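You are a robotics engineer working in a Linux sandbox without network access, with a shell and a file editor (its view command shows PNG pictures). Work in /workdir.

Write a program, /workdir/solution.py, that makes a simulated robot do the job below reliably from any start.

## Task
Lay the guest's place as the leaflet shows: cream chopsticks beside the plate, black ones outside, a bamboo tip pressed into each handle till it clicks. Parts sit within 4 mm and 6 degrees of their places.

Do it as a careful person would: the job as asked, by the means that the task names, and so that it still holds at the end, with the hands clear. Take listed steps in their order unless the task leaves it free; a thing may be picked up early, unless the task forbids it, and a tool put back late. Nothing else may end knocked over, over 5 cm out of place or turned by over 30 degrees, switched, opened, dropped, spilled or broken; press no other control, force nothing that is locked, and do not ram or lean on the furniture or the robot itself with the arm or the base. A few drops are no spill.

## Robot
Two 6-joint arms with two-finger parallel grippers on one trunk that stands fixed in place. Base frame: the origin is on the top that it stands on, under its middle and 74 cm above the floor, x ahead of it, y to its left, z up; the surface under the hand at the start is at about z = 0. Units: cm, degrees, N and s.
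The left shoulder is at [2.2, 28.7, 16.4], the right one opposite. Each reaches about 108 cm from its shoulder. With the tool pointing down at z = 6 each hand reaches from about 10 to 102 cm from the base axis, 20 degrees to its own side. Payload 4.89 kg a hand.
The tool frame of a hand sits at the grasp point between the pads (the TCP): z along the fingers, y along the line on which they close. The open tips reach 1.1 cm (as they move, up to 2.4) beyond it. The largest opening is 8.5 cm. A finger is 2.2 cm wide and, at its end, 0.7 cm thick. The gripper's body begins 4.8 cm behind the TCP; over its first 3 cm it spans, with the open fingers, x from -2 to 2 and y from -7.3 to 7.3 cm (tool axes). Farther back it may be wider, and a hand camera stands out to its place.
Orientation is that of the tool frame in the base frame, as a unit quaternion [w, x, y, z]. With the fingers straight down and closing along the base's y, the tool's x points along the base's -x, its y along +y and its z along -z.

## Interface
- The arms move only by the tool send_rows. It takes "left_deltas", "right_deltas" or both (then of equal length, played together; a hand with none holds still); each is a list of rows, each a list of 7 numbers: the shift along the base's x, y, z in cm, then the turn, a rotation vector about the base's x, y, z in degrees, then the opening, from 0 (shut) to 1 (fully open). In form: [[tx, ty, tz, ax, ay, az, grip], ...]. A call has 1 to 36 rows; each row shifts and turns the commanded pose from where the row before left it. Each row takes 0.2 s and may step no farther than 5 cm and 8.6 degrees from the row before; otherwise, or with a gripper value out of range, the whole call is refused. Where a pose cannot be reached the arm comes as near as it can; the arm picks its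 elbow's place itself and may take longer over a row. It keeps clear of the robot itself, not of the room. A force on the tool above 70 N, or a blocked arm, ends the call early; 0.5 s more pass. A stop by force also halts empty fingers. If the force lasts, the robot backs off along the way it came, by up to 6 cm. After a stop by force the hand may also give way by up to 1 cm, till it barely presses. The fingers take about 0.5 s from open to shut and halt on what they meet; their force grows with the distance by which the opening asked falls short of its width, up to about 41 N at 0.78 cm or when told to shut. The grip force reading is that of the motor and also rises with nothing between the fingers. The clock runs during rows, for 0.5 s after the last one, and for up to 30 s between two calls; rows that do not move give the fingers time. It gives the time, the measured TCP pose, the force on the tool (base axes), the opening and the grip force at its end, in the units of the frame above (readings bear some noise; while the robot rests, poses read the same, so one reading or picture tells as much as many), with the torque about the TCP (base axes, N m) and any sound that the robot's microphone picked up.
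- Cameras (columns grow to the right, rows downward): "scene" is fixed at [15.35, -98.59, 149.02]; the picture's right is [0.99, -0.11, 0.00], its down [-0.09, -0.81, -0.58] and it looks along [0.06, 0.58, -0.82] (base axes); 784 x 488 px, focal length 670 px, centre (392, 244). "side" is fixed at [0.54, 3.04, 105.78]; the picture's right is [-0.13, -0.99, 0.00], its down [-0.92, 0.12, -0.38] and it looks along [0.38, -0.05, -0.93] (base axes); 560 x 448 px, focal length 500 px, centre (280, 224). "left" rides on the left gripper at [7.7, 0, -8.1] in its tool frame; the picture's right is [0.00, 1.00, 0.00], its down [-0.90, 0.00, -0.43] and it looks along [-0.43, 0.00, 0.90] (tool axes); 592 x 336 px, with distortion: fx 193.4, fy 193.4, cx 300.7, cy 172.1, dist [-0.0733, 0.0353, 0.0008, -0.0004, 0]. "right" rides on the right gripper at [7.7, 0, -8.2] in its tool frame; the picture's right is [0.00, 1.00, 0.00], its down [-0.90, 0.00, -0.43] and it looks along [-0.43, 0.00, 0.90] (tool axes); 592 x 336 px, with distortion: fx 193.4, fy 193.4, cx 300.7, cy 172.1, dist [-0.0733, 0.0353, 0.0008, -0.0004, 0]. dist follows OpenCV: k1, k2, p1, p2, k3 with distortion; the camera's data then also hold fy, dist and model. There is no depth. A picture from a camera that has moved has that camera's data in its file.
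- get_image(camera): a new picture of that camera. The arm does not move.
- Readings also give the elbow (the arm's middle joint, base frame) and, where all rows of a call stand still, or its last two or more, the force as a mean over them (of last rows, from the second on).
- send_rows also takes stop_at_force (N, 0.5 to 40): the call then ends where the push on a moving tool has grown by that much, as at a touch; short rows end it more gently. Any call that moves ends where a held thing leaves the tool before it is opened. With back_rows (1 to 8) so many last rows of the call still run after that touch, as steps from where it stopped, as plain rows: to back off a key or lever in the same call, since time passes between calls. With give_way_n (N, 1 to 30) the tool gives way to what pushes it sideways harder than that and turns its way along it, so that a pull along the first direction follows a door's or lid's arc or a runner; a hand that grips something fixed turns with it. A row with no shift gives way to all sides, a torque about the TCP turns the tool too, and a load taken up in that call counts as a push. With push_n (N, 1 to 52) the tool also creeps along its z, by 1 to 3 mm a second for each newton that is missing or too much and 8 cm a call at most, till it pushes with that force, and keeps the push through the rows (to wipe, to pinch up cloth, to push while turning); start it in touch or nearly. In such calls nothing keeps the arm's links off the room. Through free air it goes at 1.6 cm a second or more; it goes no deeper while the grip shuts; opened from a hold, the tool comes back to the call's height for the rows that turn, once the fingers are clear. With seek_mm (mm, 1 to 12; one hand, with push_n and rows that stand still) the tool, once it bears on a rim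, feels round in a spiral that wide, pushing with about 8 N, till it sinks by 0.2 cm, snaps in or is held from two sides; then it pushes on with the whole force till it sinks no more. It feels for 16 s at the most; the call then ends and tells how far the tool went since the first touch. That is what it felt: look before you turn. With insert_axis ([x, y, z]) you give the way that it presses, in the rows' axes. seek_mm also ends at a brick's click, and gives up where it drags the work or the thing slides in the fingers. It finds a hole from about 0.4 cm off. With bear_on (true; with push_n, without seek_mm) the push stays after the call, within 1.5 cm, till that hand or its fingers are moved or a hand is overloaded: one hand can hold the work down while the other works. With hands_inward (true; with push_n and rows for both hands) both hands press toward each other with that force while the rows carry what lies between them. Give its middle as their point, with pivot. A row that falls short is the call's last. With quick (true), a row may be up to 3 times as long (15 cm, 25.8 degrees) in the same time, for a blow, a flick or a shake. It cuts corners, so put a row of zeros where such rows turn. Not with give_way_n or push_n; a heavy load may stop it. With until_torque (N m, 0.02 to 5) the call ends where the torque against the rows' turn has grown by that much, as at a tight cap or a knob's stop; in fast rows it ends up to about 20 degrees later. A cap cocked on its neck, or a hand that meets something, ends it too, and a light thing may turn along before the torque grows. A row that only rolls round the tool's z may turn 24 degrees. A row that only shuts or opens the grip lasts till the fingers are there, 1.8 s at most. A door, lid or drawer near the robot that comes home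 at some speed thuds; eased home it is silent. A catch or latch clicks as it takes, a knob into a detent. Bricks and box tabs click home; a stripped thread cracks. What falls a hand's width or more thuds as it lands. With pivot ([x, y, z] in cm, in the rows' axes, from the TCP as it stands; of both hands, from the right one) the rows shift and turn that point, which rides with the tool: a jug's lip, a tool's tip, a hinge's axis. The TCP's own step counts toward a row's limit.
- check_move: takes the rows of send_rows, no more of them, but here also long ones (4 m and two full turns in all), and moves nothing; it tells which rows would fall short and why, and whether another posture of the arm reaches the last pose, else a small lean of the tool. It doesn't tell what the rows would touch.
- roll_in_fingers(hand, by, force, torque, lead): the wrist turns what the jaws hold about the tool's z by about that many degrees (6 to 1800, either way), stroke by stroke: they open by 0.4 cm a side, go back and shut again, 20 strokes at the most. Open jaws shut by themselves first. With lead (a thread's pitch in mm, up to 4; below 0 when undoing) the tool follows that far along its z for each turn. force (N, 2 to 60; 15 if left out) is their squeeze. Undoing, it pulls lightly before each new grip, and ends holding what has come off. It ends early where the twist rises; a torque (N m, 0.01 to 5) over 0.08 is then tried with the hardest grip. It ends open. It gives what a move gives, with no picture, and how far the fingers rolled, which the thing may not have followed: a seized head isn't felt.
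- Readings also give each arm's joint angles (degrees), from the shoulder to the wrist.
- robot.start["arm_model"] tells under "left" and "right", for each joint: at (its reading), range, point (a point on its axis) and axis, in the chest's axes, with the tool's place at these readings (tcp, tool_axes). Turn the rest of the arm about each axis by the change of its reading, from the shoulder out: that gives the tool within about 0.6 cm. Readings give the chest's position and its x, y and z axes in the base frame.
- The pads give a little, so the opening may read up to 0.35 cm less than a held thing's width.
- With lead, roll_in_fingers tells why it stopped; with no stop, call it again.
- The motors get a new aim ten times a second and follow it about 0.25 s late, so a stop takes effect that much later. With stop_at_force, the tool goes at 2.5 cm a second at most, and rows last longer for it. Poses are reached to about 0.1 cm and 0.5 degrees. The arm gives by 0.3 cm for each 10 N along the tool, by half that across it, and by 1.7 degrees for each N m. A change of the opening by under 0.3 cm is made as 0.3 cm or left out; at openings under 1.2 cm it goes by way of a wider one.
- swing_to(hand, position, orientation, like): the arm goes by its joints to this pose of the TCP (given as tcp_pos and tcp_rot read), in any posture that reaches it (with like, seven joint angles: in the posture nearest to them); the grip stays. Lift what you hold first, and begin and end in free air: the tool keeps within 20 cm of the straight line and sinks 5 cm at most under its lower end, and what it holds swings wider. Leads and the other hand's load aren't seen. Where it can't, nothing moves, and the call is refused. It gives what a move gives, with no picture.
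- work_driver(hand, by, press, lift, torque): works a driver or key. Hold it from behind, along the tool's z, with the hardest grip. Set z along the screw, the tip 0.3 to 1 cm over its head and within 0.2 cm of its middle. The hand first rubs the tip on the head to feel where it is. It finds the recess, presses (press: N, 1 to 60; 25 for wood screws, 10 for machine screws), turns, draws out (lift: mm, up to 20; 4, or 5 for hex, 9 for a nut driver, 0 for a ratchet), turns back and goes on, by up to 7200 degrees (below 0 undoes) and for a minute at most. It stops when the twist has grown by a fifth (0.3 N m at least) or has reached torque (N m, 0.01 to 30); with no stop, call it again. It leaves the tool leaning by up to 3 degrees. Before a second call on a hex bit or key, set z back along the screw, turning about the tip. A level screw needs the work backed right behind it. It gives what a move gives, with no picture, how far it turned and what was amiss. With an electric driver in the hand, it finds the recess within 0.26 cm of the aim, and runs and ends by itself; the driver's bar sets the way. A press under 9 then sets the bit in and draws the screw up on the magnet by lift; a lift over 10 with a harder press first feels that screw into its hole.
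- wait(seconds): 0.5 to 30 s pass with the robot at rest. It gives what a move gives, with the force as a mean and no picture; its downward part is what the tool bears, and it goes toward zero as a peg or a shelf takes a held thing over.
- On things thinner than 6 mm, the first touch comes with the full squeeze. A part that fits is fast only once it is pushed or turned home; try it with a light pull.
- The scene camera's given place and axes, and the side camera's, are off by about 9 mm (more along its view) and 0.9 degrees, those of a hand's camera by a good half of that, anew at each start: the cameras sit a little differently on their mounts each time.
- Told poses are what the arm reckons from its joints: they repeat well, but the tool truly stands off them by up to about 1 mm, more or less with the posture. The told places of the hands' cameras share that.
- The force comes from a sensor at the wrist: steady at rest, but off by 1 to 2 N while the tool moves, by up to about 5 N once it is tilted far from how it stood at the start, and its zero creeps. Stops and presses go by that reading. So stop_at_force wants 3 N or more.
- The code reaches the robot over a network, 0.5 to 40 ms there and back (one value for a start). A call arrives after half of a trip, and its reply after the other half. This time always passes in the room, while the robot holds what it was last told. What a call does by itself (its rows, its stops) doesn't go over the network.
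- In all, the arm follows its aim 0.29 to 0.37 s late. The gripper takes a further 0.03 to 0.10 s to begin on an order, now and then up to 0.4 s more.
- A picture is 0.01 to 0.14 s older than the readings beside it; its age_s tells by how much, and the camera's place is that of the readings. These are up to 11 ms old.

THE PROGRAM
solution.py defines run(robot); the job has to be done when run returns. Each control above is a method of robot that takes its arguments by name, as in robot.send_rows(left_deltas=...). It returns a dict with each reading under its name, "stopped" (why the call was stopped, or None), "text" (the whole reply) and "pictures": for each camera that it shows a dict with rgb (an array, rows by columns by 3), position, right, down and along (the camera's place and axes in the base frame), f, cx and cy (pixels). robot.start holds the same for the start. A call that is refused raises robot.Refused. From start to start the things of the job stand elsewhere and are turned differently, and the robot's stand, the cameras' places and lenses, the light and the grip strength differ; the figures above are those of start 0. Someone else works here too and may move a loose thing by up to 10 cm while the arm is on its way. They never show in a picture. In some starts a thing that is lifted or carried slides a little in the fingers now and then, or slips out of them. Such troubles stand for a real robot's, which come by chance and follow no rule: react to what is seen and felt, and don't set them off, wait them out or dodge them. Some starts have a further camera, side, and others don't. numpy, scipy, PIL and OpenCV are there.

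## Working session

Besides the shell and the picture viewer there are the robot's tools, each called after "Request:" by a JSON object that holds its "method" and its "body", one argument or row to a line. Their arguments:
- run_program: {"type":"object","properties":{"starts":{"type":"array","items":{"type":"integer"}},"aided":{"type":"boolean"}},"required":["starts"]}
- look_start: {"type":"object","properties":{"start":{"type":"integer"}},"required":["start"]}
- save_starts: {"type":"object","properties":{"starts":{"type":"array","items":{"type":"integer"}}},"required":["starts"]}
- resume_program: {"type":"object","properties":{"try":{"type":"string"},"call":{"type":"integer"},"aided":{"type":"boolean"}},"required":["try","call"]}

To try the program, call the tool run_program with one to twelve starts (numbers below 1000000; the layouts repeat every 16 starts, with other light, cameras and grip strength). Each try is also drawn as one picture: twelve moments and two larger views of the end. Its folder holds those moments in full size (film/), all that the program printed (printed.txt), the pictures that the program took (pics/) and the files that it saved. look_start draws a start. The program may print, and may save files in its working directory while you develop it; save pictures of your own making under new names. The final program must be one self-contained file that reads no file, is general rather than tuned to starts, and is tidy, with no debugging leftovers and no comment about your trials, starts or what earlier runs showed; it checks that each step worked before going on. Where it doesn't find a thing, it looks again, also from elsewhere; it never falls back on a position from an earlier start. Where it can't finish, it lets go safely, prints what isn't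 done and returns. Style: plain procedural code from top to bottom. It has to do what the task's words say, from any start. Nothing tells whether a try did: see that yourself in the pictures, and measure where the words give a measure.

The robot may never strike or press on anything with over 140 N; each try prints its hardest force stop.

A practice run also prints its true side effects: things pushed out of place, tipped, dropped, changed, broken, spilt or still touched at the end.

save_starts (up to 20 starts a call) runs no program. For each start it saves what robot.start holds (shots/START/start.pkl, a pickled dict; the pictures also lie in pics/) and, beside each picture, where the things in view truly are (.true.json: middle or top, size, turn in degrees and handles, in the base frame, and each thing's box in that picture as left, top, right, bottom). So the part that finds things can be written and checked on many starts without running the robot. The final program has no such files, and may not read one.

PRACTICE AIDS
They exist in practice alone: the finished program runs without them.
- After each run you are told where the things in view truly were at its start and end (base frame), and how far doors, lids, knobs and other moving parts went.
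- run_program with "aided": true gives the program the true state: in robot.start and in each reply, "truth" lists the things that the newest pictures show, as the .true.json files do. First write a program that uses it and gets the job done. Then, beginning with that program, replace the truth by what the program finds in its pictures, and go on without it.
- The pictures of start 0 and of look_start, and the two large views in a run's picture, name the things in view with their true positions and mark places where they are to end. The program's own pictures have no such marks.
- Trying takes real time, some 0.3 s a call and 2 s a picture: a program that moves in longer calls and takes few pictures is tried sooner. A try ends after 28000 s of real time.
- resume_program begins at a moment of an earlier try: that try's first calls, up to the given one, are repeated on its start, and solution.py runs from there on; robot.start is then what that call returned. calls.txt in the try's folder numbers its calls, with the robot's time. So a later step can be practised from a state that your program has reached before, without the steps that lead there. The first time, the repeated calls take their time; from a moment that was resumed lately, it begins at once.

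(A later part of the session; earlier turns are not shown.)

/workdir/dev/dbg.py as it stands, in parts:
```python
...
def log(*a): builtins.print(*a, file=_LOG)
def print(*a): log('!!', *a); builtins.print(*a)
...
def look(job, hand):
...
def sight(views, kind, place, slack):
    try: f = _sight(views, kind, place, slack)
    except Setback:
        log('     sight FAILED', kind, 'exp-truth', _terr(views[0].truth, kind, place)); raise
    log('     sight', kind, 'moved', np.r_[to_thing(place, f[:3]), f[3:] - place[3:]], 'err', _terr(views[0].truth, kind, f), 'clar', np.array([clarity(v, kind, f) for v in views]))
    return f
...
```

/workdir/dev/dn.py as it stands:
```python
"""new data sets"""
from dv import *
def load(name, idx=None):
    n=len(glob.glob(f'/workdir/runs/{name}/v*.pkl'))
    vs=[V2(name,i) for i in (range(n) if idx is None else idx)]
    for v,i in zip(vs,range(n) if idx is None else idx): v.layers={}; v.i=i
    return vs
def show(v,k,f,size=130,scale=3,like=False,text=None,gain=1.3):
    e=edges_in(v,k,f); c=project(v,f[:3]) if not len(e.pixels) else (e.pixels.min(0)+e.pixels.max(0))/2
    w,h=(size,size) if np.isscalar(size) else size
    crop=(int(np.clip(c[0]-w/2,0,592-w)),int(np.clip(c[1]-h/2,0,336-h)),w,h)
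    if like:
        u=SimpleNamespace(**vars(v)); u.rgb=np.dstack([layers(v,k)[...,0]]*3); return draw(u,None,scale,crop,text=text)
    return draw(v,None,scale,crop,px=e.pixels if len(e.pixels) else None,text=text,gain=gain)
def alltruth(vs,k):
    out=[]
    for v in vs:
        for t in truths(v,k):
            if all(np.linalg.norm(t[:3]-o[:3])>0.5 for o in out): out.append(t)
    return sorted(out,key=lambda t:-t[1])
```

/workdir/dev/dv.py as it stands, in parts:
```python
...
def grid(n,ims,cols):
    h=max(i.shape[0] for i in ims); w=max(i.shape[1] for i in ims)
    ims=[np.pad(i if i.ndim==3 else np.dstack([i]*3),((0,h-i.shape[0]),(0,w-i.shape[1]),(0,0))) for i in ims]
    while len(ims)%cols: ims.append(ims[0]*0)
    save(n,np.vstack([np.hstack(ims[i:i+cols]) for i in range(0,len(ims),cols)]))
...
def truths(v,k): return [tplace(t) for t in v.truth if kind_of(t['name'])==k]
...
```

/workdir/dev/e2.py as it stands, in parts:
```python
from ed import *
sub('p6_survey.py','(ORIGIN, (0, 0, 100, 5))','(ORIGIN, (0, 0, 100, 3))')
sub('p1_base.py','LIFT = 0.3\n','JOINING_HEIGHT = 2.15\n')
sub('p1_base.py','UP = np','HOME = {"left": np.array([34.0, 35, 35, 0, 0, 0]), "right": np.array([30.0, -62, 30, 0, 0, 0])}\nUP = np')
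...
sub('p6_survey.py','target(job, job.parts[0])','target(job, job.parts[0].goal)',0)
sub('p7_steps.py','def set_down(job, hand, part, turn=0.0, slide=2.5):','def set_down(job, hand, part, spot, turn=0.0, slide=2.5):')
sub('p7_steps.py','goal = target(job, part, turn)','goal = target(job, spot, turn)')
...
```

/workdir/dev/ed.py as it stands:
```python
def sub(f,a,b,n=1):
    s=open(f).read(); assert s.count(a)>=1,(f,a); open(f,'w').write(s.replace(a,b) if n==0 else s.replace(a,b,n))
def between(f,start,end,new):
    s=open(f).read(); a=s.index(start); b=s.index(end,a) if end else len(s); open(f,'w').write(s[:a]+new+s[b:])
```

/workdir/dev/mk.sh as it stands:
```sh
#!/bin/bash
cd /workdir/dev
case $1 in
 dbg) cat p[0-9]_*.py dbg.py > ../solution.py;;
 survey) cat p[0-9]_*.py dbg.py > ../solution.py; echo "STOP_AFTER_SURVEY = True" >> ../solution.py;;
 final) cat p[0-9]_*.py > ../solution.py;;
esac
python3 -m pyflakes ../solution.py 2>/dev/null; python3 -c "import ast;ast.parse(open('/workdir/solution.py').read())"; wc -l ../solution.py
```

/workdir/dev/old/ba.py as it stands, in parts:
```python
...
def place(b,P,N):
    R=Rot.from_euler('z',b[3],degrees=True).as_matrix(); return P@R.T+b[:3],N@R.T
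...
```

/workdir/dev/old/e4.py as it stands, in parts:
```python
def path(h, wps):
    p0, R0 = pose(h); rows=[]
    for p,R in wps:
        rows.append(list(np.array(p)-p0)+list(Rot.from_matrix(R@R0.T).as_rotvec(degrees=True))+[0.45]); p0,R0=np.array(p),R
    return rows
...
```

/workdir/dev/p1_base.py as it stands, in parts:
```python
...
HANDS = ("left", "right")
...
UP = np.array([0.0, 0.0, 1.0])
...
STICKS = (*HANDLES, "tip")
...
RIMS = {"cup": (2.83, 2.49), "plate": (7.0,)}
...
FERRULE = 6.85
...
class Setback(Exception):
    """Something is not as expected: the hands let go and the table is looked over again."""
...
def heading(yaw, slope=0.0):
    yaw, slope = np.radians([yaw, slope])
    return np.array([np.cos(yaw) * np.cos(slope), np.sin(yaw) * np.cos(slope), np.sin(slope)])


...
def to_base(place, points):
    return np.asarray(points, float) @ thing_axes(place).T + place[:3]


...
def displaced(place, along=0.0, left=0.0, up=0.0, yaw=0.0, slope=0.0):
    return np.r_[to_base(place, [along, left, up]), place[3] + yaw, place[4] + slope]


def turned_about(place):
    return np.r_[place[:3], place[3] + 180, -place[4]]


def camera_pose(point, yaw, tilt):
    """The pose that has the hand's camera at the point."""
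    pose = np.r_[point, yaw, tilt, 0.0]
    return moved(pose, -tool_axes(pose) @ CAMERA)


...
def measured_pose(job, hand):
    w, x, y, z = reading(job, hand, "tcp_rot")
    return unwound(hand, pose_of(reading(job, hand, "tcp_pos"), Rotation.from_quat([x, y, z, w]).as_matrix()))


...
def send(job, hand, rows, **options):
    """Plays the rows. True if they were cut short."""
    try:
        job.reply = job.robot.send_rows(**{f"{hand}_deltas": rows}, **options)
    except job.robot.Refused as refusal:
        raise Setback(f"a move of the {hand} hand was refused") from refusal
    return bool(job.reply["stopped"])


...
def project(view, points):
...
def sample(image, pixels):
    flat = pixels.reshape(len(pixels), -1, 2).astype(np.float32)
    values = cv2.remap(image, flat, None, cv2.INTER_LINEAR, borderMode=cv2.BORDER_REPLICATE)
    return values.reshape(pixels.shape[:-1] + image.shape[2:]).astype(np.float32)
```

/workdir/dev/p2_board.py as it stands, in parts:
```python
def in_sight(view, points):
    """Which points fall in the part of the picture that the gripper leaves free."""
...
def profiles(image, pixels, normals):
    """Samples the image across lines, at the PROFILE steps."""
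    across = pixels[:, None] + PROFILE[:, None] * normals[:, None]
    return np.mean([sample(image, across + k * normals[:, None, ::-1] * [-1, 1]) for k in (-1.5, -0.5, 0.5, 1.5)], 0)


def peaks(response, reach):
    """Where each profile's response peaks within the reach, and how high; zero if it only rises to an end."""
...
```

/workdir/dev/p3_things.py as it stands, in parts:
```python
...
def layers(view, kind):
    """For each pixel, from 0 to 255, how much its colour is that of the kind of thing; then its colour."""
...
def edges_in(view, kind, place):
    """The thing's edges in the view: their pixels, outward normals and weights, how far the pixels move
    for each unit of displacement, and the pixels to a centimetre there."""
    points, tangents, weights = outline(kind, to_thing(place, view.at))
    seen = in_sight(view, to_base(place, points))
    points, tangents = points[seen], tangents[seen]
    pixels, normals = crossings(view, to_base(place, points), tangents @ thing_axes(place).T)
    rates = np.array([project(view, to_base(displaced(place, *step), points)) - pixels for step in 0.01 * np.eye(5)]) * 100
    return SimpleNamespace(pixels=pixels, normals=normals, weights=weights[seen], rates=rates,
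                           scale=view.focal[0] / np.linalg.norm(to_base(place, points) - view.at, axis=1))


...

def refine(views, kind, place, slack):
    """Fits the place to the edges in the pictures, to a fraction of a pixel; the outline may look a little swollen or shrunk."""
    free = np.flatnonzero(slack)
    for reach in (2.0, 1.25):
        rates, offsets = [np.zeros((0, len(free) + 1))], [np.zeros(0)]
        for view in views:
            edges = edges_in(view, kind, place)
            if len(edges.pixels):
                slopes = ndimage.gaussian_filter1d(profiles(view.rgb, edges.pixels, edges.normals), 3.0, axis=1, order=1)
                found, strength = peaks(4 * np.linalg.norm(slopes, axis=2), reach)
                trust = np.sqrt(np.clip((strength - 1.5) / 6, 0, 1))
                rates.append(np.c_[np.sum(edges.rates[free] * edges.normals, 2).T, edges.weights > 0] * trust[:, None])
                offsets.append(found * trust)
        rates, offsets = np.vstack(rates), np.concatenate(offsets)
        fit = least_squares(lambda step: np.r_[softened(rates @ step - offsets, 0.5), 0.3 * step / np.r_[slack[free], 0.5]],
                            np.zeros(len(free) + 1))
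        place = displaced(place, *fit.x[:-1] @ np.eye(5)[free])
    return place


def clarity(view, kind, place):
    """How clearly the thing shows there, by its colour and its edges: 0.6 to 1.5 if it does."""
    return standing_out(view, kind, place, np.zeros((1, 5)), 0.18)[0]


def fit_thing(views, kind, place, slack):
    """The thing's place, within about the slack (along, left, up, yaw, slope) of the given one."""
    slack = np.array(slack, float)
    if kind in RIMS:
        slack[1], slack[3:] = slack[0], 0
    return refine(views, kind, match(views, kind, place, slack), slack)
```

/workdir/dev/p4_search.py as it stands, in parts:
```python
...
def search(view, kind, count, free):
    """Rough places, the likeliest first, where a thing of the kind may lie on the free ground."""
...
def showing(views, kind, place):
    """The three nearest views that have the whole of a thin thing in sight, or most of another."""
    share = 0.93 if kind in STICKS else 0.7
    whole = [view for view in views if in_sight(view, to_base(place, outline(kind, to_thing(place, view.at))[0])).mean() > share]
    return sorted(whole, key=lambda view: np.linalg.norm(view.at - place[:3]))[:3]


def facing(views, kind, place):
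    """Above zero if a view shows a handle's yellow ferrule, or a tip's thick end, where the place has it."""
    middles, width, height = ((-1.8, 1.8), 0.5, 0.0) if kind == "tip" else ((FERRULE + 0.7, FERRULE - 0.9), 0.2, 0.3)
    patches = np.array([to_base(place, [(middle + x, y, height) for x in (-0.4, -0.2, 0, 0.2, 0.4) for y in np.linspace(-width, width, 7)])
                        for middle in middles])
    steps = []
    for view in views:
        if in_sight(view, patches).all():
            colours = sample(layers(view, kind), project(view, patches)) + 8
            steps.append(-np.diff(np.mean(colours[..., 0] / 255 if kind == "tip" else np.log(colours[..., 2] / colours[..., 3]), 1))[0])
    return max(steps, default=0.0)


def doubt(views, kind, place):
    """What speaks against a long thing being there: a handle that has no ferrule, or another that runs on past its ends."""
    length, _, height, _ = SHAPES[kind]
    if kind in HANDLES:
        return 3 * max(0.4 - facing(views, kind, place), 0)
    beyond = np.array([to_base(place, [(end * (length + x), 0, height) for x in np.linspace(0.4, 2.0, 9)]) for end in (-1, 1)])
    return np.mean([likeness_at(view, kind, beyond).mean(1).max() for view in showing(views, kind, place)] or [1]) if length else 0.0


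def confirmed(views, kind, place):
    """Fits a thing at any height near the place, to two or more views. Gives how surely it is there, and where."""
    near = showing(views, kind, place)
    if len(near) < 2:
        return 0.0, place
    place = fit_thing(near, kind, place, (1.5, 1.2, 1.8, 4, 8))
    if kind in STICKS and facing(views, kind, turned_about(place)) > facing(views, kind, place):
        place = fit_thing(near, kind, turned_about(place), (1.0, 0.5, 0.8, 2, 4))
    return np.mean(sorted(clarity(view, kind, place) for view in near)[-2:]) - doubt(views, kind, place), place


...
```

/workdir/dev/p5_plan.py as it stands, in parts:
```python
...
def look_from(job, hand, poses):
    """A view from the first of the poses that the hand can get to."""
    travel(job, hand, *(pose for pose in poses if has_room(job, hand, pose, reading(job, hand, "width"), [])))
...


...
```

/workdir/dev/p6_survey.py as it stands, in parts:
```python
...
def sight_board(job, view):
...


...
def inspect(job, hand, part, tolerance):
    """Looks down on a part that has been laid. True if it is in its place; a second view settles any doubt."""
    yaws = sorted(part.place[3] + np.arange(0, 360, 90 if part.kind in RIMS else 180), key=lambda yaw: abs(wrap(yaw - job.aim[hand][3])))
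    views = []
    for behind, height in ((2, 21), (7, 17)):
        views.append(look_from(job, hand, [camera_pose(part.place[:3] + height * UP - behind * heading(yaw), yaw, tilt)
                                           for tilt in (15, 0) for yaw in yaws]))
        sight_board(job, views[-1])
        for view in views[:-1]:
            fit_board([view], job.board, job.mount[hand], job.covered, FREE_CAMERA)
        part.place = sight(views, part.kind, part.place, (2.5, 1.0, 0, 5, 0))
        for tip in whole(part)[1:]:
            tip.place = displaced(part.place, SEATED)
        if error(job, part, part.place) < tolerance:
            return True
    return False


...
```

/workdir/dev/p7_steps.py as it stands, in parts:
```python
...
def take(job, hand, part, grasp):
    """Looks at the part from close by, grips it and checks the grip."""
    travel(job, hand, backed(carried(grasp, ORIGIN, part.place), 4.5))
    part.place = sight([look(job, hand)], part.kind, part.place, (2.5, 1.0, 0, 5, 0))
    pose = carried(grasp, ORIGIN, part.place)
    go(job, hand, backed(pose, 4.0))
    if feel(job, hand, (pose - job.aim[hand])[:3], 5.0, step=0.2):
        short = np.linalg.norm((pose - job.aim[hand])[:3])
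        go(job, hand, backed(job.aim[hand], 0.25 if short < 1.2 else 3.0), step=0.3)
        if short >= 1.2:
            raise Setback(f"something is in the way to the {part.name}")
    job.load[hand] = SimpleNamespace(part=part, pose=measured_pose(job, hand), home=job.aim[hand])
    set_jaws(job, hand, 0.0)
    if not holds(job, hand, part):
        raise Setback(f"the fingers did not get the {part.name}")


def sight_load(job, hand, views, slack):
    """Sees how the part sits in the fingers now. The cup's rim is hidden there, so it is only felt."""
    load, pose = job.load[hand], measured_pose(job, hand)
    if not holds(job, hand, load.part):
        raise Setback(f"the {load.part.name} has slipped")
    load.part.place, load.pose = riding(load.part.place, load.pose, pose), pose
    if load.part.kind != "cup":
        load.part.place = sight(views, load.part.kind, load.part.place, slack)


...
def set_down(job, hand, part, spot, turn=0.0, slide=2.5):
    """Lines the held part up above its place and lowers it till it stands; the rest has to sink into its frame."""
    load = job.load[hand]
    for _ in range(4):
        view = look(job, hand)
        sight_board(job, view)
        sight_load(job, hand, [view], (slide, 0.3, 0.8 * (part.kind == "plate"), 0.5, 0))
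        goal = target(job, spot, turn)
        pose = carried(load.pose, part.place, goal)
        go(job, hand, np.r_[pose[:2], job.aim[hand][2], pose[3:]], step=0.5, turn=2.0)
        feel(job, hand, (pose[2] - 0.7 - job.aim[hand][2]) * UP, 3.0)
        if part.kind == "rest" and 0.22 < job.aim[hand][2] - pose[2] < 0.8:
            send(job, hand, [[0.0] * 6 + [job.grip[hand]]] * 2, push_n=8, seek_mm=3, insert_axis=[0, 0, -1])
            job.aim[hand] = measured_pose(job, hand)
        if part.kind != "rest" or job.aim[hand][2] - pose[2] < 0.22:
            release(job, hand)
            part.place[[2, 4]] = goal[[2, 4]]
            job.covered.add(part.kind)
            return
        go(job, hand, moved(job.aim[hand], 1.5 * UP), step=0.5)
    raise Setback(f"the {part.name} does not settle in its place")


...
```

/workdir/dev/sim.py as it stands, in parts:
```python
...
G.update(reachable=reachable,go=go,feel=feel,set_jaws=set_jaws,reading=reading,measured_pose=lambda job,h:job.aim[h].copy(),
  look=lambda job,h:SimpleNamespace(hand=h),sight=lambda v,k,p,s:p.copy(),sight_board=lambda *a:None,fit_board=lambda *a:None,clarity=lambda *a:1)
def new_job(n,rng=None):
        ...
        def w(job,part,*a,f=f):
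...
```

```bash
cd /workdir/dev; python3 - <<'E'
from ed import *
between('p6_survey.py','    yaws = sorted(part.place[3]','        sight_board(job, views[-1])','''    yaws = job.board[3] + part.goal[3] + np.arange(0, 360, 90 if part.kind in RIMS else 180)
    yaws, views = sorted(yaws, key=lambda yaw: heading(yaw) @ (part.place - job.board)[:3]), []
    for behind, turns in ((2, yaws), (4, yaws[1:] + yaws[:1])):
        views.append(look_from(job, hand, [camera_pose(part.place[:3] + 21 * UP - behind * heading(yaw), yaw, tilt)
                                           for yaw in turns for tilt in (15, 0)]))
''')
sub('p7_steps.py','''    """Sees how the part sits in the fingers now. The cup's rim is hidden there, so it is only felt."""''','''    """Sees how the part sits in the fingers now, as far as there are views of it."""''')
sub('p7_steps.py','if load.part.kind != "cup":','if views:')
sub('p7_steps.py','''        view = look(job, hand)
        sight_board(job, view)
        sight_load(job, hand, [view], (slide, 0.3, 0.8 * (part.kind == "plate"), 0.5, 0))
''','''        views = [] if part.kind in RIMS else [look(job, hand)]
        for view in views:
            sight_board(job, view)
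        sight_load(job, hand, views, (slide, 0.3, 0, 0.5, 0))
''')
sub('p7_steps.py','''lowers it till it stands; the rest has to sink into its frame."""''','''lowers it till it stands; the rest has to sink into its frame.

    The fingers hide too much of the cup and the plate to see how they sit.
    """''')
E
for s in 0 1 7 14; do echo == $s; sed '/== lay plate/q' ../runs/023_start$s/log.txt | grep -E "^==|inspect [a-z]|!!|snap|seek|sank|plan|FAILED" | grep -v "^  \[" | sed -e 's/board err.*//' -e 's/array//g' | cut -c1-130 | awk '/^==/{printf "\n%s %s %s %s:",$2,$3,$4,$NF} /inspect/{printf " I%s%s%s%s",$(NF-3),$(NF-2),$(NF-1),$NF} /snap/{printf " snap"} /!!/{printf " %s",$0} /FAILED/{printf " FAILED"}'; done
```

```text
== 0

survey t 4.8 4.8:
lay chopstick rest 68.7: ITrue[0.04-0.03]
lay cream handle 150.6: I1True[0.050.15]
lay cream handle 181.3: ITrue[0.05-0.09]
lay black handle 206.9: ITrue[0.12-0.04]
lay black handle 232.9: ITrue[0.050.]
join tip 1 258.9: !! Setback: the left hand was held up on its way.
survey t 344.9 344.9: ITrue[0.05-0.01] I1True[0.070.13] ITrue[0.12-0.14] ITrue[0.02-0.14] I4True[0.10.01]
join tip 1 400.4: snap ITrue[0.03-0.03]
join tip 2 457.0: snap I2True[0.010.09]
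join tip 3 508.9: snap ITrue[0.-0.12]
join tip 4 561.9: snap ITrue[0.1-0.18]
lay cup [30.36 615.9: IcupTrue[-0.09-0.11]
lay plate [42.94 647.7:== 1

survey t 4.0 4.0:
lay chopstick rest 65.3: IrestTrue[-0.040.08]
lay cream handle 131.8: I1True[0.040.11]
lay cream handle 162.1: I2True[-0.01-0.06]
lay black handle 188.9: ITrue[0.020.]
lay black handle 215.7: I4True[-0.06-0.05]
join tip 1 243.2: snap I1True[-0.01-0.16]
join tip 2 307.7: snap I2False[-0.02-0.42]
lay cream handle 365.8: ITrue[0.-0.07]
join tip 3 393.1: snap I3True[-0.11-0.14]
join tip 4 481.5: snap ITrue[-0.16-0.]
lay cup [31.9 539.0: IcupTrue[-0.030.11]
lay plate [44.96 567.5:== 7

survey t 3.8 3.8:
lay chopstick rest 68.2: IrestTrue[-0.12-0.11]
lay cream handle 149.9: I1True[-0.070.02]
lay cream handle 182.3: ITrue[-0.090.]
lay black handle 211.2: I3True[-0.080.04]
lay black handle 239.7: I4True[-0.12-0.05]
join tip 1 269.3: snap IFalse[0.04-0.32]
lay cream handle 328.8: I1True[0.010.11]
join tip 2 350.6: snap I2True[-0.06-0.02]
join tip 3 408.7: snap ITrue[0.030.]
join tip 4 466.3: snap IFalse[0.06-0.29]
lay black handle 550.8: I4True[-0.020.05]
lay cup [30.23 572.4: IcupTrue[0.040.02]
lay plate [42.91 606.3:== 14

survey t 4.4 4.4:
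lay chopstick rest 66.5: IrestTrue[-0.010.06]
lay cream handle 130.4: IFalse[0.050.2] I1True[-0.03-0.04]
lay cream handle 188.9: ITrue[0.06-0.01]
lay black handle 223.3: I3True[-0.020.01]
lay black handle 257.9: I4True[0.010.06]
join tip 1 293.4: snap I1True[0.030.01]
join tip 2 362.6: snap I2True[0.040.13]
join tip 3 430.0: snap I3True[-0.0.01]
join tip 4 497.7: snap ITrue[0.01-0.03]
lay cup [30.74 597.2: IcupTrue[0.080.06]
lay plate [42.61 632.7:
```

```bash
cd /workdir/dev; grep -A22 -m1 "== join tip 1" ../runs/023_start0/log.txt | cut -c1-260; echo; grep -A40 -m1 "== join tip 2" ../runs/023_start1/log.txt | grep -v -e miss -e unreach | cut -c1-200;  grep -A44 -m1 "== join tip 1" ../runs/023_start7/log.txt | grep -v -e miss -e unreach | cut -c1-200
```

```text
== join tip 1 [ 40.95 -21.5    2.   183.12   0.  ] t 258.9
   plan ((3.7, -2.1999999999999993, 1.04, 90, 4.1), 'right', array([ 0.94,  0.  ,  1.61,  0.  , 20.  ,  0.  ]), array([-2.8 ,  0.  ,  2.11,  0.  , -8.  ,  0.  ]))
     miss right ['travel', 'take'] [ 0.1   0.01 -0.14  0.22  0.17 -0.22]
  [v033 right take join call 164]
     sight tip moved [-0.03 -0.03  0.    0.52  0.  ] err [  -0.02    0.03    0.   -179.36    0.  ] clar [1.4]
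     feel right ['take'] asked 3.99 went 4.10 aside [ 0.04 -0.08  0.01] False [-0.1 -0.5  0.1]
     miss right ['travel', 'join'] [-0.11 -0.14  0.06  0.13  0.27 -0.01]
   unreach ['look_from_aside', 'join'] {'left': array([ 37., -13.,   9.,   4., -10.,   0.])} left hand would fall short: row 1, 2 (row 1: the arm would meet the other arm; short by 15.7 cm and 3.0 degree
   unreach ['look_from_aside', 'join'] {'left': array([ 33., -13.,   9.,   4., -10.,   0.])} left hand would fall short: row 1, 2 (row 1: the arm would meet the other arm; short by 13.9 cm and 3.0 degree
     miss left ['travel', 'look_from_aside'] [-0.05 -0.01 -0.07  0.22  0.    0.08]
  [v034 left look_from_aside join call 180]
  [v035 left take join call 183]
     sight cream moved [0.31 0.09 0.   0.11 0.  ] err [0.26 0.04 0.05 0.26 0.1 ] clar [1.26]
     miss left ['take', 'join'] [-0.01 -0.06  0.02  0.01  0.04  0.01]
     feel left ['take'] asked 4.01 went 4.13 aside [ 0.02 -0.11  0.  ] False [-0.6 -0.4  0.2]
  [v036 right join call 188]
     sight tip moved [-0.08  0.08  0.08  0.   -0.18] err [   0.06   -0.05    0.11 -178.57    7.64] clar [1.44 0.86]
     sight cream moved [-0.14 -0.15  0.    0.42  0.  ] err [ 0.11 -0.    0.05  0.68  0.1 ] clar [1.49]
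     miss right ['press_home', 'join'] [-0.07 -0.01  0.04  0.19  0.01 -0.19]
     feel right ['press_home'] asked 2.60 went 2.24 aside [ 0.01 -0.1  -0.08] False [11.1  2.2  0.2]
  >> 309.6 right press_home join : stopped in row 12 (right hand): touch [ 1.3 -0.2  0.1] 0.53
     feel right ['press_home'] asked 2.60 went 0.52 aside [ 0.   -0.03  0.02] True [ 1.3 -0.2  0.1]
     feel right ['press_home'] asked 4.57 went 4.53 aside [ 0.   -0.04 -0.01] False [0.2 0.  0.5]

== join tip 2 [ 45.16 -29.44   2.     1.94   0.  ] t 307.7
   plan ((6.3, -2.1999999999999993, 1.04, 90, 4.1), 'left', array([ 0.94,  0.  ,  1.61,  0.  , 20.  ,  0.  ]), array([-2.8 ,  0.  ,  2.11,  0.  , -8.  ,  0.  ]))
  [v041 left take join call 213]
     sight tip moved [ 0.03  0.06  0.   -0.54  0.  ] err [-0.    0.02  0.   -0.61  0.  ] clar [1.35]
     feel left ['take'] asked 4.02 went 4.04 aside [-0.03  0.    0.01] False [-0.2  0.3 -0.4]
  [v042 right look_from_aside join call 228]
  [v043 right take join call 231]
     sight cream moved [ 0.05 -0.05  0.   -0.03  0.  ] err [-0.01  0.01  0.04  0.06  0.1 ] clar [1.18]
     feel right ['take'] asked 4.01 went 4.10 aside [ 0.08 -0.04 -0.01] False [-0.8 -0.5  1.2]
  [v044 left join call 236]
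     sight tip moved [ 0.03  0.03  0.11  0.   -1.7 ] err [ 0.    0.06 -0.01 -2.34 -1.25] clar [1.27 1.03]
     sight cream moved [0.07 0.06 0.   0.25 0.  ] err [0.07 0.08 0.05 0.3  0.1 ] clar [1.59]
  >> 348.7 left press_home join : heard: snap | stopped in row 26 (left hand): touch [0.2 0.3 0.3] 0.52
     feel left ['press_home'] asked 2.60 went 2.21 aside [ 0.04 -0.01 -0.04] True [0.2 0.3 0.3]
     feel left ['press_home'] asked 0.02 went 0.01 aside [-0.    0.   -0.03] False [-2.1 -0.4 -0.6]
  [v045 right set_down join call 242]
     sight cream moved [-0.   -0.12  0.   -0.15  0.  ] err [ 0.11 -0.05  0.08  0.08  0.84] clar [1.11]
  >> 355.3 right set_down join : stopped in row 6 (right hand): touch [-0.6 -0.5  2.1] 0.87
     feel right ['set_down'] asked 0.98 went 0.27 aside [-0.03 -0.15 -0.  ] True [-0.6 -0.5  2.1]
  [v046 left inspect join call 251]
     sight cream moved [-0.25  0.06  0.   -0.05  0.  ] err [-0.16 -0.    0.03  0.04  0.1 ] clar [1.44]
  [v047 left inspect join call 254]
     sight cream moved [ 0.14 -0.04 -0.   -0.01  0.  ] err [-0.02 -0.04  0.03  0.02  0.1 ] clar [1.45 1.31]
     inspect cream handle 2 False [-0.02 -0.42] board err [0.1  0.03]
== lay cream handle 2 [35.93 -4.43  2.03 77.02  4.1 ] t 365.8
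   plan ('right', array([0.3 , 0.  , 2.11, 0.  , 8.  , 0.  ]), 0)
  [v048 right take carry lay call 260]
     sight cream moved [-0.04  0.01 -0.    0.34  0.  ] err [-0.06 -0.03  0.03  0.37  0.1 ] clar [1.41]
     feel right ['take'] asked 4.01 went 3.97 aside [ 0.13  0.05 -0.01] False [ 0.  -0.2  0.6]
  [v049 right set_down carry lay call 265]
     sight cream moved [ 0.07 -0.12  0.    0.18  0.  ] err [ 0.04 -0.02  0.02  0.55  0.1 ] clar [1.19]
== join tip 1 [ 45.33 -15.54   2.     2.69   0.  ] t 269.3
   plan ((3.7, -2.1999999999999993, 1.04, 90, 4.1), 'right', array([ 0.94,  0.  ,  1.61,  0.  , 20.  ,  0.  ]), array([-2.8 ,  0.  ,  2.11,  0.  , -8.  ,  0.  ]))
  [v034 right take join call 167]
     sight tip moved [-0.05  0.17  0.   -0.35  0.  ] err [-0.03 -0.07  0.   -0.66  0.  ] clar [1.54]
     feel right ['take'] asked 3.99 went 4.06 aside [-0.01 -0.11  0.01] False [-1.3  0.3  0.7]
  [v035 left look_from_aside join call 182]
  [v036 left take join call 185]
     sight cream moved [0.   0.02 0.   0.53 0.  ] err [ 0.02  0.07  0.04 -0.5   0.1 ] clar [1.35]
     feel left ['take'] asked 3.99 went 4.05 aside [-0.02  0.05 -0.01] False [-0.5  0.1  0.7]
  [v037 right join call 190]
     sight tip moved [ 0.06 -0.09 -0.05  0.   -2.31] err [ 0.01  0.11 -0.05 -1.11 -2.16] clar [1.24 1.  ]
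     sight cream moved [-0.07  0.12  0.   -0.38  0.  ] err [-0.07  0.21  0.01  0.12  0.1 ] clar [1.73]
  >> 311.8 right press_home join : heard: snap | stopped in row 26 (right hand): touch [-0.5 -1.4  0.5] 0.53
     feel right ['press_home'] asked 2.60 went 2.19 aside [-0.05 -0.   -0.14] True [-0.5 -1.4  0.5]
     feel right ['press_home'] asked 0.08 went 0.02 aside [0.   0.   0.04] False [-0.3 -0.9 -0.4]
  [v038 left set_down join call 196]
     sight cream moved [-0.   -0.13  0.    0.36  0.  ] err [0.01 0.03 0.02 0.58 0.51] clar [1.]
  >> 318.1 left set_down join : stopped in row 4 (left hand): touch [0.  0.4 0.6] 0.89
     feel left ['set_down'] asked 0.94 went 0.20 aside [-0.    0.17 -0.  ] True [0.  0.4 0.6]
  [v039 right inspect join call 205]
     sight cream moved [-0.08  0.07 -0.   -0.29  0.  ] err [-0.11  0.06  0.04 -0.8   0.1 ] clar [1.37]
  [v040 right inspect join call 208]
     sight cream moved [ 0.07 -0.03  0.   -0.12  0.  ] err [-0.04  0.03  0.04 -0.92  0.1 ] clar [1.38 1.32]
     inspect cream handle 1 False [ 0.04 -0.32] board err [ 0.07 -0.01]
== lay cream handle 1 [  28.14   12.83    2.04 -101.92    4.1 ] t 328.8
   plan ('right', array([0.3 , 0.  , 2.11, 0.  , 8.  , 0.  ]), 0)
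  [v041 right take carry lay call 213]
     sight cream moved [ 0.08  0.05 -0.   -0.11  0.  ] err [ 0.04  0.08  0.04 -1.02  0.1 ] clar [1.32]
     feel right ['take'] asked 4.00 went 4.00 aside [-0.01 -0.08 -0.01] False [ 0.1 -0.1  1.3]
  [v042 right set_down carry lay call 218]
     sight cream moved [-0.04  0.06 -0.   -0.46  0.  ] err [ 0.    0.12 -0.01 -0.48  0.1 ] clar [1.57]
  >> 345.9 right set_down carry lay : stopped in row 23 (right hand): touch [0.1 0.6 1.1] 0.89
     feel right ['set_down'] asked 2.70 went 1.98 aside [-0.03  0.03 -0.  ] True [0.1 0.6 1.1]
  [v043 right inspect lay join call 225]
```

```bash
cd /workdir/dev; grep -h "miss.*set_down" ../runs/023_start*/log.txt | grep -v release | cut -c1-100 | awk '{print}' | grep join; cat > t16.py <<'E'
from dn import *
vs=load('023_start0',range(0,34)); v=vs[-1]
T=min(truths(v,'tip'),key=lambda t:np.linalg.norm(t[:2]-v.tcp[:2]))
sv=[u for u in vs if 'sweep' in u.by]; near=showing(sv,'tip',T)
grid('a',[show(u,'tip',T,(130,130),3) for u in near+[v]]+[show(u,'tip',T,(130,130),3,like=True) for u in near+[v]],4)
print([ (u.i,round(facing([u],'tip',T),2)) for u in sv+[v]])
E
python3 t16.py
```

```text
     miss left ['set_down', 'join'] [-0.75 -0.06 -0.07 -0.38  0.81 -0.  ]
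     miss left ['set_down', 'join'] [-0.05  0.02 -0.07  0.05 -0.01 -0.07]
     miss right ['set_down', 'join'] [-0.01 -0.09  0.03 -0.28 -0.    0.  ]
     miss right ['set_down', 'join'] [-0.07 -0.29 -0.07 -0.32  0.26 -0.  ]
     miss right ['set_down', 'join'] [-0.1  -0.33 -0.07 -0.02  0.57  0.4 ]
     miss left ['set_down', 'join'] [-0.04 -0.09 -0.03  0.24  0.11 -0.06]
     miss left ['set_down', 'join'] [ 0.02  0.32 -0.09  0.14  0.59 -0.  ]
     miss left ['set_down', 'join'] [-0.08 -0.01 -0.02  0.12  0.02  0.08]
     miss left ['set_down', 'join'] [ 0.05  0.35 -0.09  0.01  1.07  0.  ]
     miss left ['set_down', 'join'] [ 0.04  0.22 -0.06 -0.08  0.74 -0.01]
[(5, 0.0), (6, 0.0), (7, 0.0), (8, 0.0), (9, 0.0), (10, 0.0), (11, np.float32(-0.03)), (12, 0.0), (13, np.float32(-0.24)), (14, 0.0), (15, np.float32(0.11)), (16, np.float32(0.16)), (17, 0.0), (33, np.float32(-0.36))]
```

View /workdir/view/a.png

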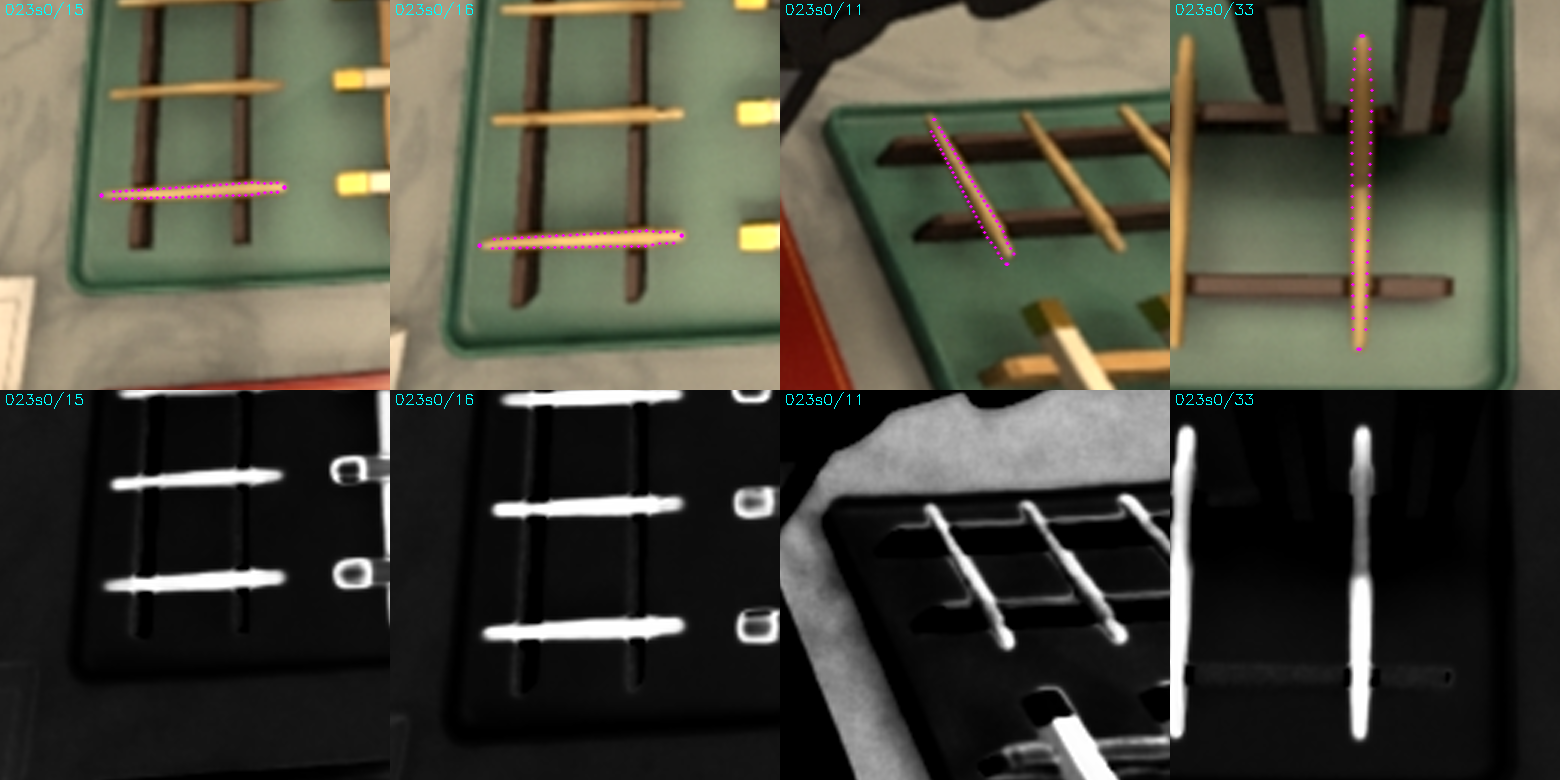

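```bash
cd /workdir/dev; python3 - <<'E'
from ed import *
sub('p3_things.py','weights=weights[seen], rates=rates,','weights=weights[seen], rates=rates, along=points[:, 0],')
sub('p3_things.py','''def refine(views''','''def trace_edges(view, edges, reach):
    """How many pixels outside the outline the picture's edges lie, and how far each is to be trusted (0 to 1)."""
    slopes = ndimage.gaussian_filter1d(profiles(view.rgb, edges.pixels, edges.normals), 3.0, axis=1, order=1)
    offsets, strength = peaks(4 * np.linalg.norm(slopes, axis=2), reach)
    return offsets, np.sqrt(np.clip((strength - 1.5) / 6, 0, 1))


def refine(views''')
between('p3_things.py','                slopes = ndimage.gaussian_filter1d(profiles(view.rgb, edges.pixels, edges.normals), 3.0, axis=1, order=1)\n                found','                rates.append','                found, trust = trace_edges(view, edges, reach)\n')
between('p4_search.py','def facing(','def doubt(','''def ferrule(views, kind, place):
    """How much yellower a handle looks where the place has its ferrule than just behind that."""
    patches = np.array([to_base(place, [(FERRULE + middle + x, y, 0.3) for x in np.linspace(-0.4, 0.4, 5) for y in np.linspace(-0.2, 0.2, 7)])
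                        for middle in (-0.9, 0.7)])
    colours = [sample(layers(view, kind), project(view, patches)) + 8 for view in views if in_sight(view, patches).all()]
    return max((np.diff(np.log(colour[..., 2] / colour[..., 3]).mean(1))[0] for colour in colours), default=0.0)


def taper(view, place):
    """By how many pixels a tip narrows more towards its point than the place would have it."""
    edges = edges_in(view, "tip", place)
    offsets, trust = trace_edges(view, edges, 2.0)
    thick, thin = (trust * (np.abs(edges.along - middle) < 1.3) for middle in (-1.7, 2.6))
    return offsets @ thick / (thick.sum() + 1) - offsets @ thin / (thin.sum() + 1)


def facing(views, kind, place):
    """Above zero if a handle or a tip points the way that the place has it, below zero if it lies the other way round."""
    ways = (place, turned_about(place))
    if kind == "tip":
        return sum(taper(view, ways[0]) - taper(view, ways[1]) for view in showing(views, kind, place))
    return ferrule(views, kind, ways[0]) - ferrule(views, kind, ways[1])


''')
sub('p4_search.py','max(0.4 - facing(views, kind, place), 0)','max(0.4 - ferrule(views, kind, place), 0)')
sub('p4_search.py','facing(views, kind, turned_about(place)) > facing(views, kind, place)','facing(views, kind, place) < 0')
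sub('p1_base.py','''    return bool(job.reply["stopped"])''','''    if job.reply["stopped"]:
        job.aim = {each: measured_pose(job, each) for each in HANDS}
    return bool(job.reply["stopped"])''')
E
cat > t18.py <<'E'
from dn import *
import multiprocessing as mp
def one(name):
    cv2.setNumThreads(1); vs=load(name); out=[]; close=[]
    k=next((v.i for v in vs if v.by[0]=='take'),len(vs)); sv=[u for u in vs[:k] if 'sweep' in u.by and 'calibrate' not in u.by]
    for T in alltruth(sv,'tip'):
        near=showing(sv,'tip',T)
        f=[fit_thing(near,'tip',s,(1.5,1.2,1.8,4,8)) for s in (T,turned_about(T))]
        out.append([facing(sv,'tip',f[0]),-facing(sv,'tip',f[1])])
    for v in vs:
        if v.by[:2]==['take','join'] and v.jaws<1.6 and not any(v.load.values()):
            T=min(truths(v,'tip'),key=lambda t:np.linalg.norm(t[:2]-v.tcp[:2]))
            f=[fit_thing([v],'tip',s,(2.5,1,0,5,0)) for s in (T,turned_about(T))]
            close+=[facing([v],'tip',f[0]),-facing([v],'tip',f[1])]
    return name,np.ravel(out),np.array(close)
names=sorted(os.path.basename(p) for a in ('020_*','021_*','023_*') for p in glob.glob('/workdir/runs/'+a))
with mp.Pool(2) as p:
    for r in p.imap(one,names): print(*r)
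E
time python3 t18.py
```

```text
020_start10 [1.63 1.65 1.19 1.19 2.68 3.   1.78 1.77] []
020_start11 [0.65 0.64 0.93 0.93 1.03 1.   0.39 0.38] []
020_start12 [ 3.51  0.55  2.39  1.05  3.29  1.46  2.61 -2.5 ] []
020_start13 [1.64 1.63 1.31 1.31 2.25 2.26 1.84 1.85] []
020_start15 [2.36 2.36 2.75 2.64 2.15 2.21 3.83 3.83] []
020_start2 [ 3.28  1.92  2.9   0.89  3.97  2.07  3.43 -0.19] []
020_start3 [ 3.31  2.11  2.6  -0.2   3.08  1.3   2.73  0.6 ] []
020_start4 [1.89 1.85 0.98 0.96 1.98 1.97 1.14 1.11] []
020_start5 [1.5  1.63 1.72 1.73 1.01 1.02 1.61 1.68] []
020_start6 [1.45 1.46 1.11 1.1  1.36 1.35 0.85 0.84] []
020_start8 [1.47 1.48 1.79 1.76 1.47 1.45 0.62 0.63] []
020_start9 [2.09 2.1  2.78 2.92 3.18 3.02 2.72 2.78] []
021_start0 [1.06 1.05 0.68 0.53 1.53 1.53 0.86 0.85] [0.72 0.71 0.79 0.78 1.29 1.29 1.16 1.16]
021_start1 [1.72 1.71 1.37 1.36 2.26 2.24 1.58 1.58] []
021_start14 [1.59 1.58 1.28 1.14 1.42 1.38 1.19 1.2 ] [1.39 1.4  1.23 1.21 1.82 1.66]
021_start7 [1.08 1.07 0.77 0.76 1.51 1.5  0.94 0.93] []
023_start0 [1.32 1.32 0.79 0.78 1.23 1.15 0.95 0.94] [1.59 1.59 0.92 0.92 1.26 1.25 1.32 1.32 1.2  1.2 ]
023_start1 [2.05 1.9  0.83 0.83 2.   1.85 1.52 1.52] [0.8  0.81 0.69 0.69 1.36 1.36 1.4  1.4 ]
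023_start14 [1.72 1.72 1.3  1.3  1.47 1.47 1.5  1.49] [1.16 1.15 1.18 1.25 1.9  1.96 1.59 1.36]
023_start7 [1.25 1.24 0.88 0.85 1.23 1.22 1.24 1.21] [1.4  1.4  0.94 0.94 1.12 1.12 1.19 1.2 ]
real	0m26.335s
user	0m47.999s
sys	0m3.693s
```

```bash
cd /workdir/dev; cat > t16.py <<'E'
from dn import *
ims=[]
for name,j in (('020_start12',3),('020_start2',3),('020_start3',1)):
    vs=load(name); sv=[u for u in vs if 'sweep' in u.by and 'calibrate' not in u.by]
    T=alltruth(sv,'tip')[j]; near=showing(sv,'tip',T)
    for s in (T,turned_about(T)):
        f=fit_thing(near,'tip',s,(1.5,1.2,1.8,4,8)); print(name,T,f,[(round(taper(u,f),2),round(taper(u,turned_about(f)),2)) for u in showing(sv,'tip',f)],[round(clarity(u,'tip',f),2) for u in near])
    ims+=[show(u,'tip',f,(90,90),4) for u in near]+[show(near[0],'tip',f,(90,90),4,like=True)]
grid('a',ims,4)
E
python3 t16.py
```

```text
020_start12 [ 40.1 -36.6   2.    2.    0. ] [ 39.66 -36.33   3.94   5.31  27.01] [(np.float64(-0.19), np.float64(-1.05)), (np.float64(-0.14), np.float64(-0.99)), (np.float64(-0.12), np.float64(-1.03))] [np.float64(1.42), np.float64(1.44), np.float64(1.42)]
020_start12 [ 40.1 -36.6   2.    2.    0. ] [ 38.13 -36.66   1.43 175.91  57.37] [(np.float64(-0.03), np.float64(-0.86)), (np.float64(0.06), np.float64(-0.78)), (np.float64(-0.02), np.float64(-0.85))] [np.float64(0.84), np.float64(0.83), np.float64(0.84)]
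020_start2 [ 45.6 -30.3   2.   -1.    0. ] [ 45.49 -30.31   2.21  -0.09   6.39] [(np.float64(-0.05), np.float64(-1.12)), (np.float64(0.03), np.float64(-1.12)), (np.float64(0.07), np.float64(-1.14))] [np.float64(1.52), np.float64(1.49), np.float64(1.46)]
020_start2 [ 45.6 -30.3   2.   -1.    0. ] [ 48.71 -30.69  -4.09 172.43  71.3 ] [(np.float64(-0.08), np.float64(-0.26)), (np.float64(-0.13), np.float64(-0.15)), (np.float64(-0.1), np.float64(-0.09))] [np.float64(1.1), np.float64(1.1), np.float64(1.13)]
020_start3 [ 40.  -26.6   2.    1.    0. ] [ 39.81 -26.63   1.98   1.44   8.04] [(np.float64(-0.08), np.float64(-0.99)), (np.float64(-0.13), np.float64(-0.9)), (np.float64(-0.07), np.float64(-0.99))] [np.float64(1.4), np.float64(1.41), np.float64(1.37)]
020_start3 [ 40.  -26.6   2.    1.    0. ] [ 43.16 -26.98  -3.04 174.1   62.54] [(np.float64(-0.32), np.float64(-0.62)), (np.float64(-0.43), np.float64(-0.41)), (np.float64(-0.51), np.float64(-0.42))] [np.float64(0.9), np.float64(0.94), np.float64(0.94)]
```

View /workdir/view/a.png

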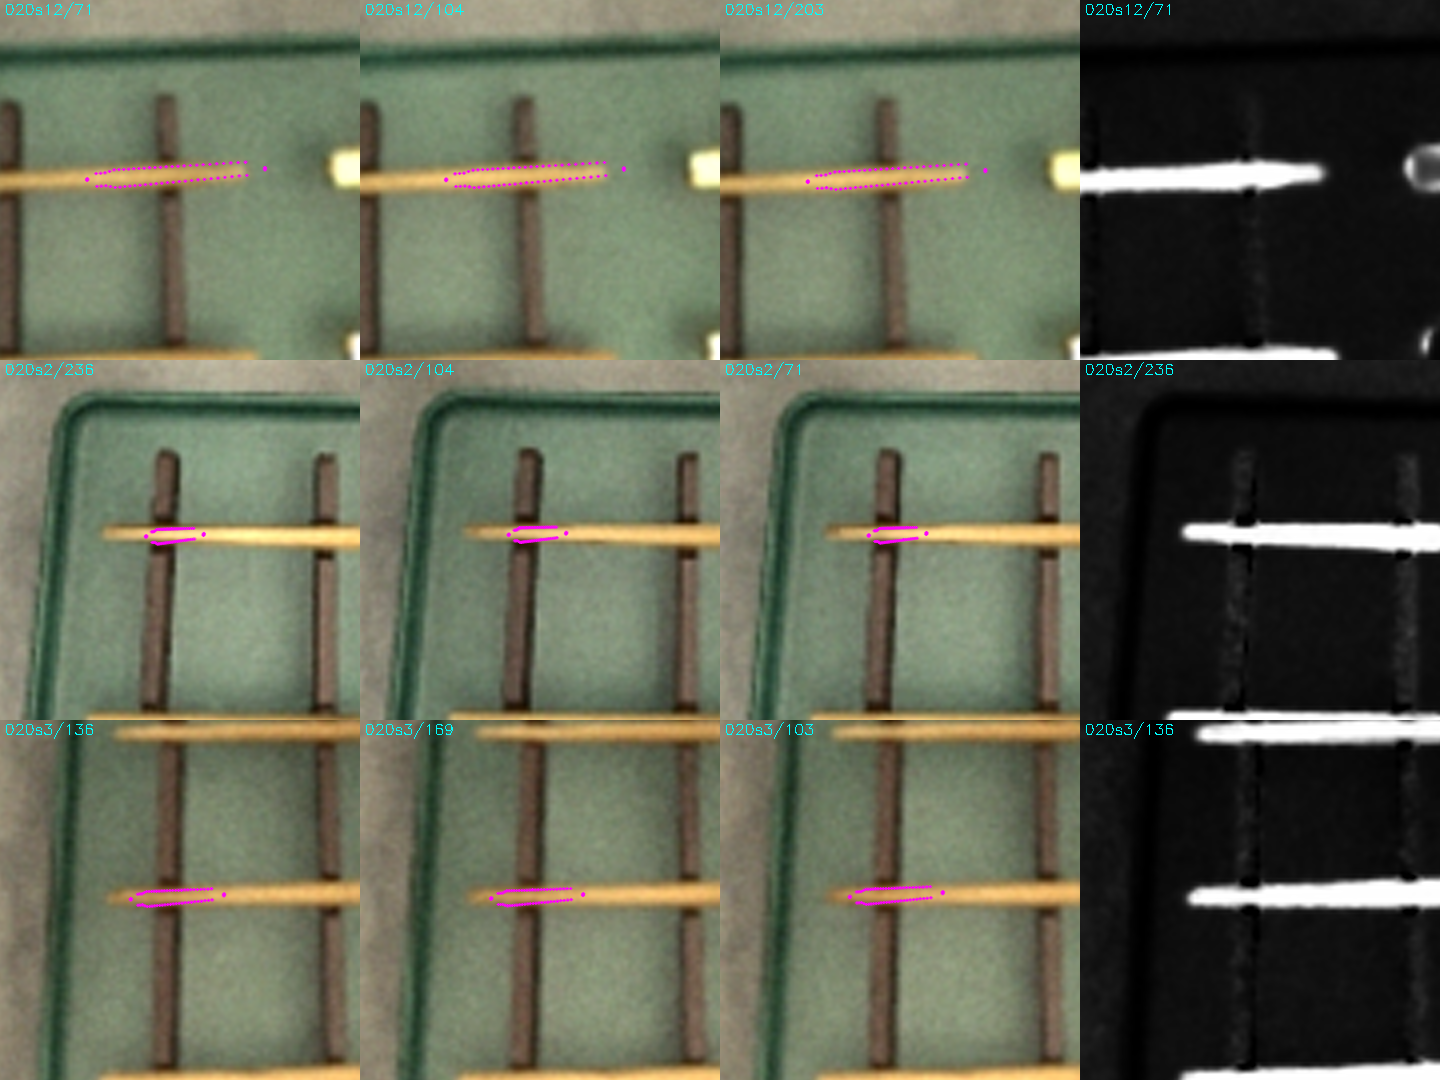

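```bash
cd /workdir/dev; python3 - <<'E'
from ed import *
sub('p3_things.py','displaced(place, *fit.x[:-1] @ np.eye(5)[free])','displaced(place, *np.clip(fit.x[:-1] @ np.eye(5)[free], -slack, slack))')
sub('p4_search.py','(1.5, 1.2, 1.8, 4, 8))','(1.5, 1.2, 1.8, 4, 8 * (kind in STICKS)))')
sub('p7_steps.py','''    part.place = sight([look(job, hand)], part.kind, part.place, (2.5, 1.0, 0, 5, 0))
''','''    views = [look(job, hand)]
    part.place = sight(views, part.kind, part.place, (2.5, 1.0, 0, 5, 0))
    if part.kind == "tip" and facing(views, part.kind, part.place) < 0:
        raise Setback(f"the {part.name} lies the other way round")
''')
sub('sim.py','clarity=lambda *a:1','clarity=lambda *a:1,facing=lambda *a:1')
E
cat > sumlog.sh <<'E'
#!/bin/bash
# condensed log of runs
for d in /workdir/runs/$1; do echo "## $(basename $d)"; python3 - $d/log.txt <<'P'
import sys,re
out=''
for l in open(sys.argv[1]):
    if l.startswith('== survey'): out+='\n S%s:'%l.split()[-1]
    elif l.startswith('=='): w=l.split(); out+=' |'+(w[1][0]+':'+w[2][:5]+(w[4] if w[3]=='handle' else w[3] if w[2]=='tip' else ''))
    elif l.startswith('     inspect'):
        m=re.search(r'(True|False) \[(.*?)\]',l); a=[float(x) for x in m[2].split()]
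        if m[1]=='False' or max(map(abs,a))>0.15: out+=' %s(%.2f,%.2f)'%(m[1][0],*a)
    elif l.startswith('!! Setback'): out+=' '+l.strip()
    elif 'sight FAILED' in l: out+=' nosight'
    elif '>>' in l and 'snap' in l: out+=' snap'
    elif '>>' in l and ('seek' in l or 'sank' in l or 'sunk' in l): out+=' seek'
    elif '>>' in l and not l.split(' : ')[1].startswith('stopped in row') : out+=' {%s}'%l.split(' : ')[1][:70].strip()
    elif '>>' in l and 'touch' not in l: out+=' {%s}'%l.split(' : ')[1][:90].strip()
print(out)
P
done
E
chmod +x sumlog.sh; ./sumlog.sh '023_start1' | cut -c1-900; python3 sim.py 0 1 7 14; ./mk.sh dbg
```

```text
## 023_start1

 S4.0: |l:chops |l:cream1 |l:cream2 |l:black3 |l:black4 |j:tip1 snap T(-0.01,-0.16) |j:tip2 snap F(-0.02,-0.42) |l:cream2 |j:tip3 snap |j:tip4 snap T(-0.16,-0.00) |l:cup |l:plate F(1.66,-1.19) !! Setback: the board has moved.
 S625.8: F(-0.05,-0.33) |l:cream1 |l:plate F(1.39,-2.30) !! Setback: the board has moved.
 S797.8: T(-0.07,-0.20) T(-0.17,-0.03) |l:plate F(0.33,-1.39) !! Setback: the board has moved.
 S906.6: |l:plate !! Setback: the board has moved.
 S983.2: T(-0.04,-0.16) |l:plate !! Setback: the board has moved.
0 h4: rR0 cR0 cR0 bR0 bR0 tR0/-8 tR0/-8 tR0/-8 tR0/-8 cL0 pL16 []
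1 h77: rR0 cR0 cR0 bR0 bR0 tL0/-8 tL0/-8 tL2/-8 tL2/-8 cL0 pL17 []
7 h-101: rR0 cR0 cR0 bR0 bR0 tR0/-8 tR0/-8 tR0/-8 tR2/-8 cL0 pL16 []
14 h176: rR0 cR0 cR0 bR0 bR0 tR2/-8 tR1/-8 tR1/-8 tR3/-8 cL0 pL17 []
1325 ../solution.py
```

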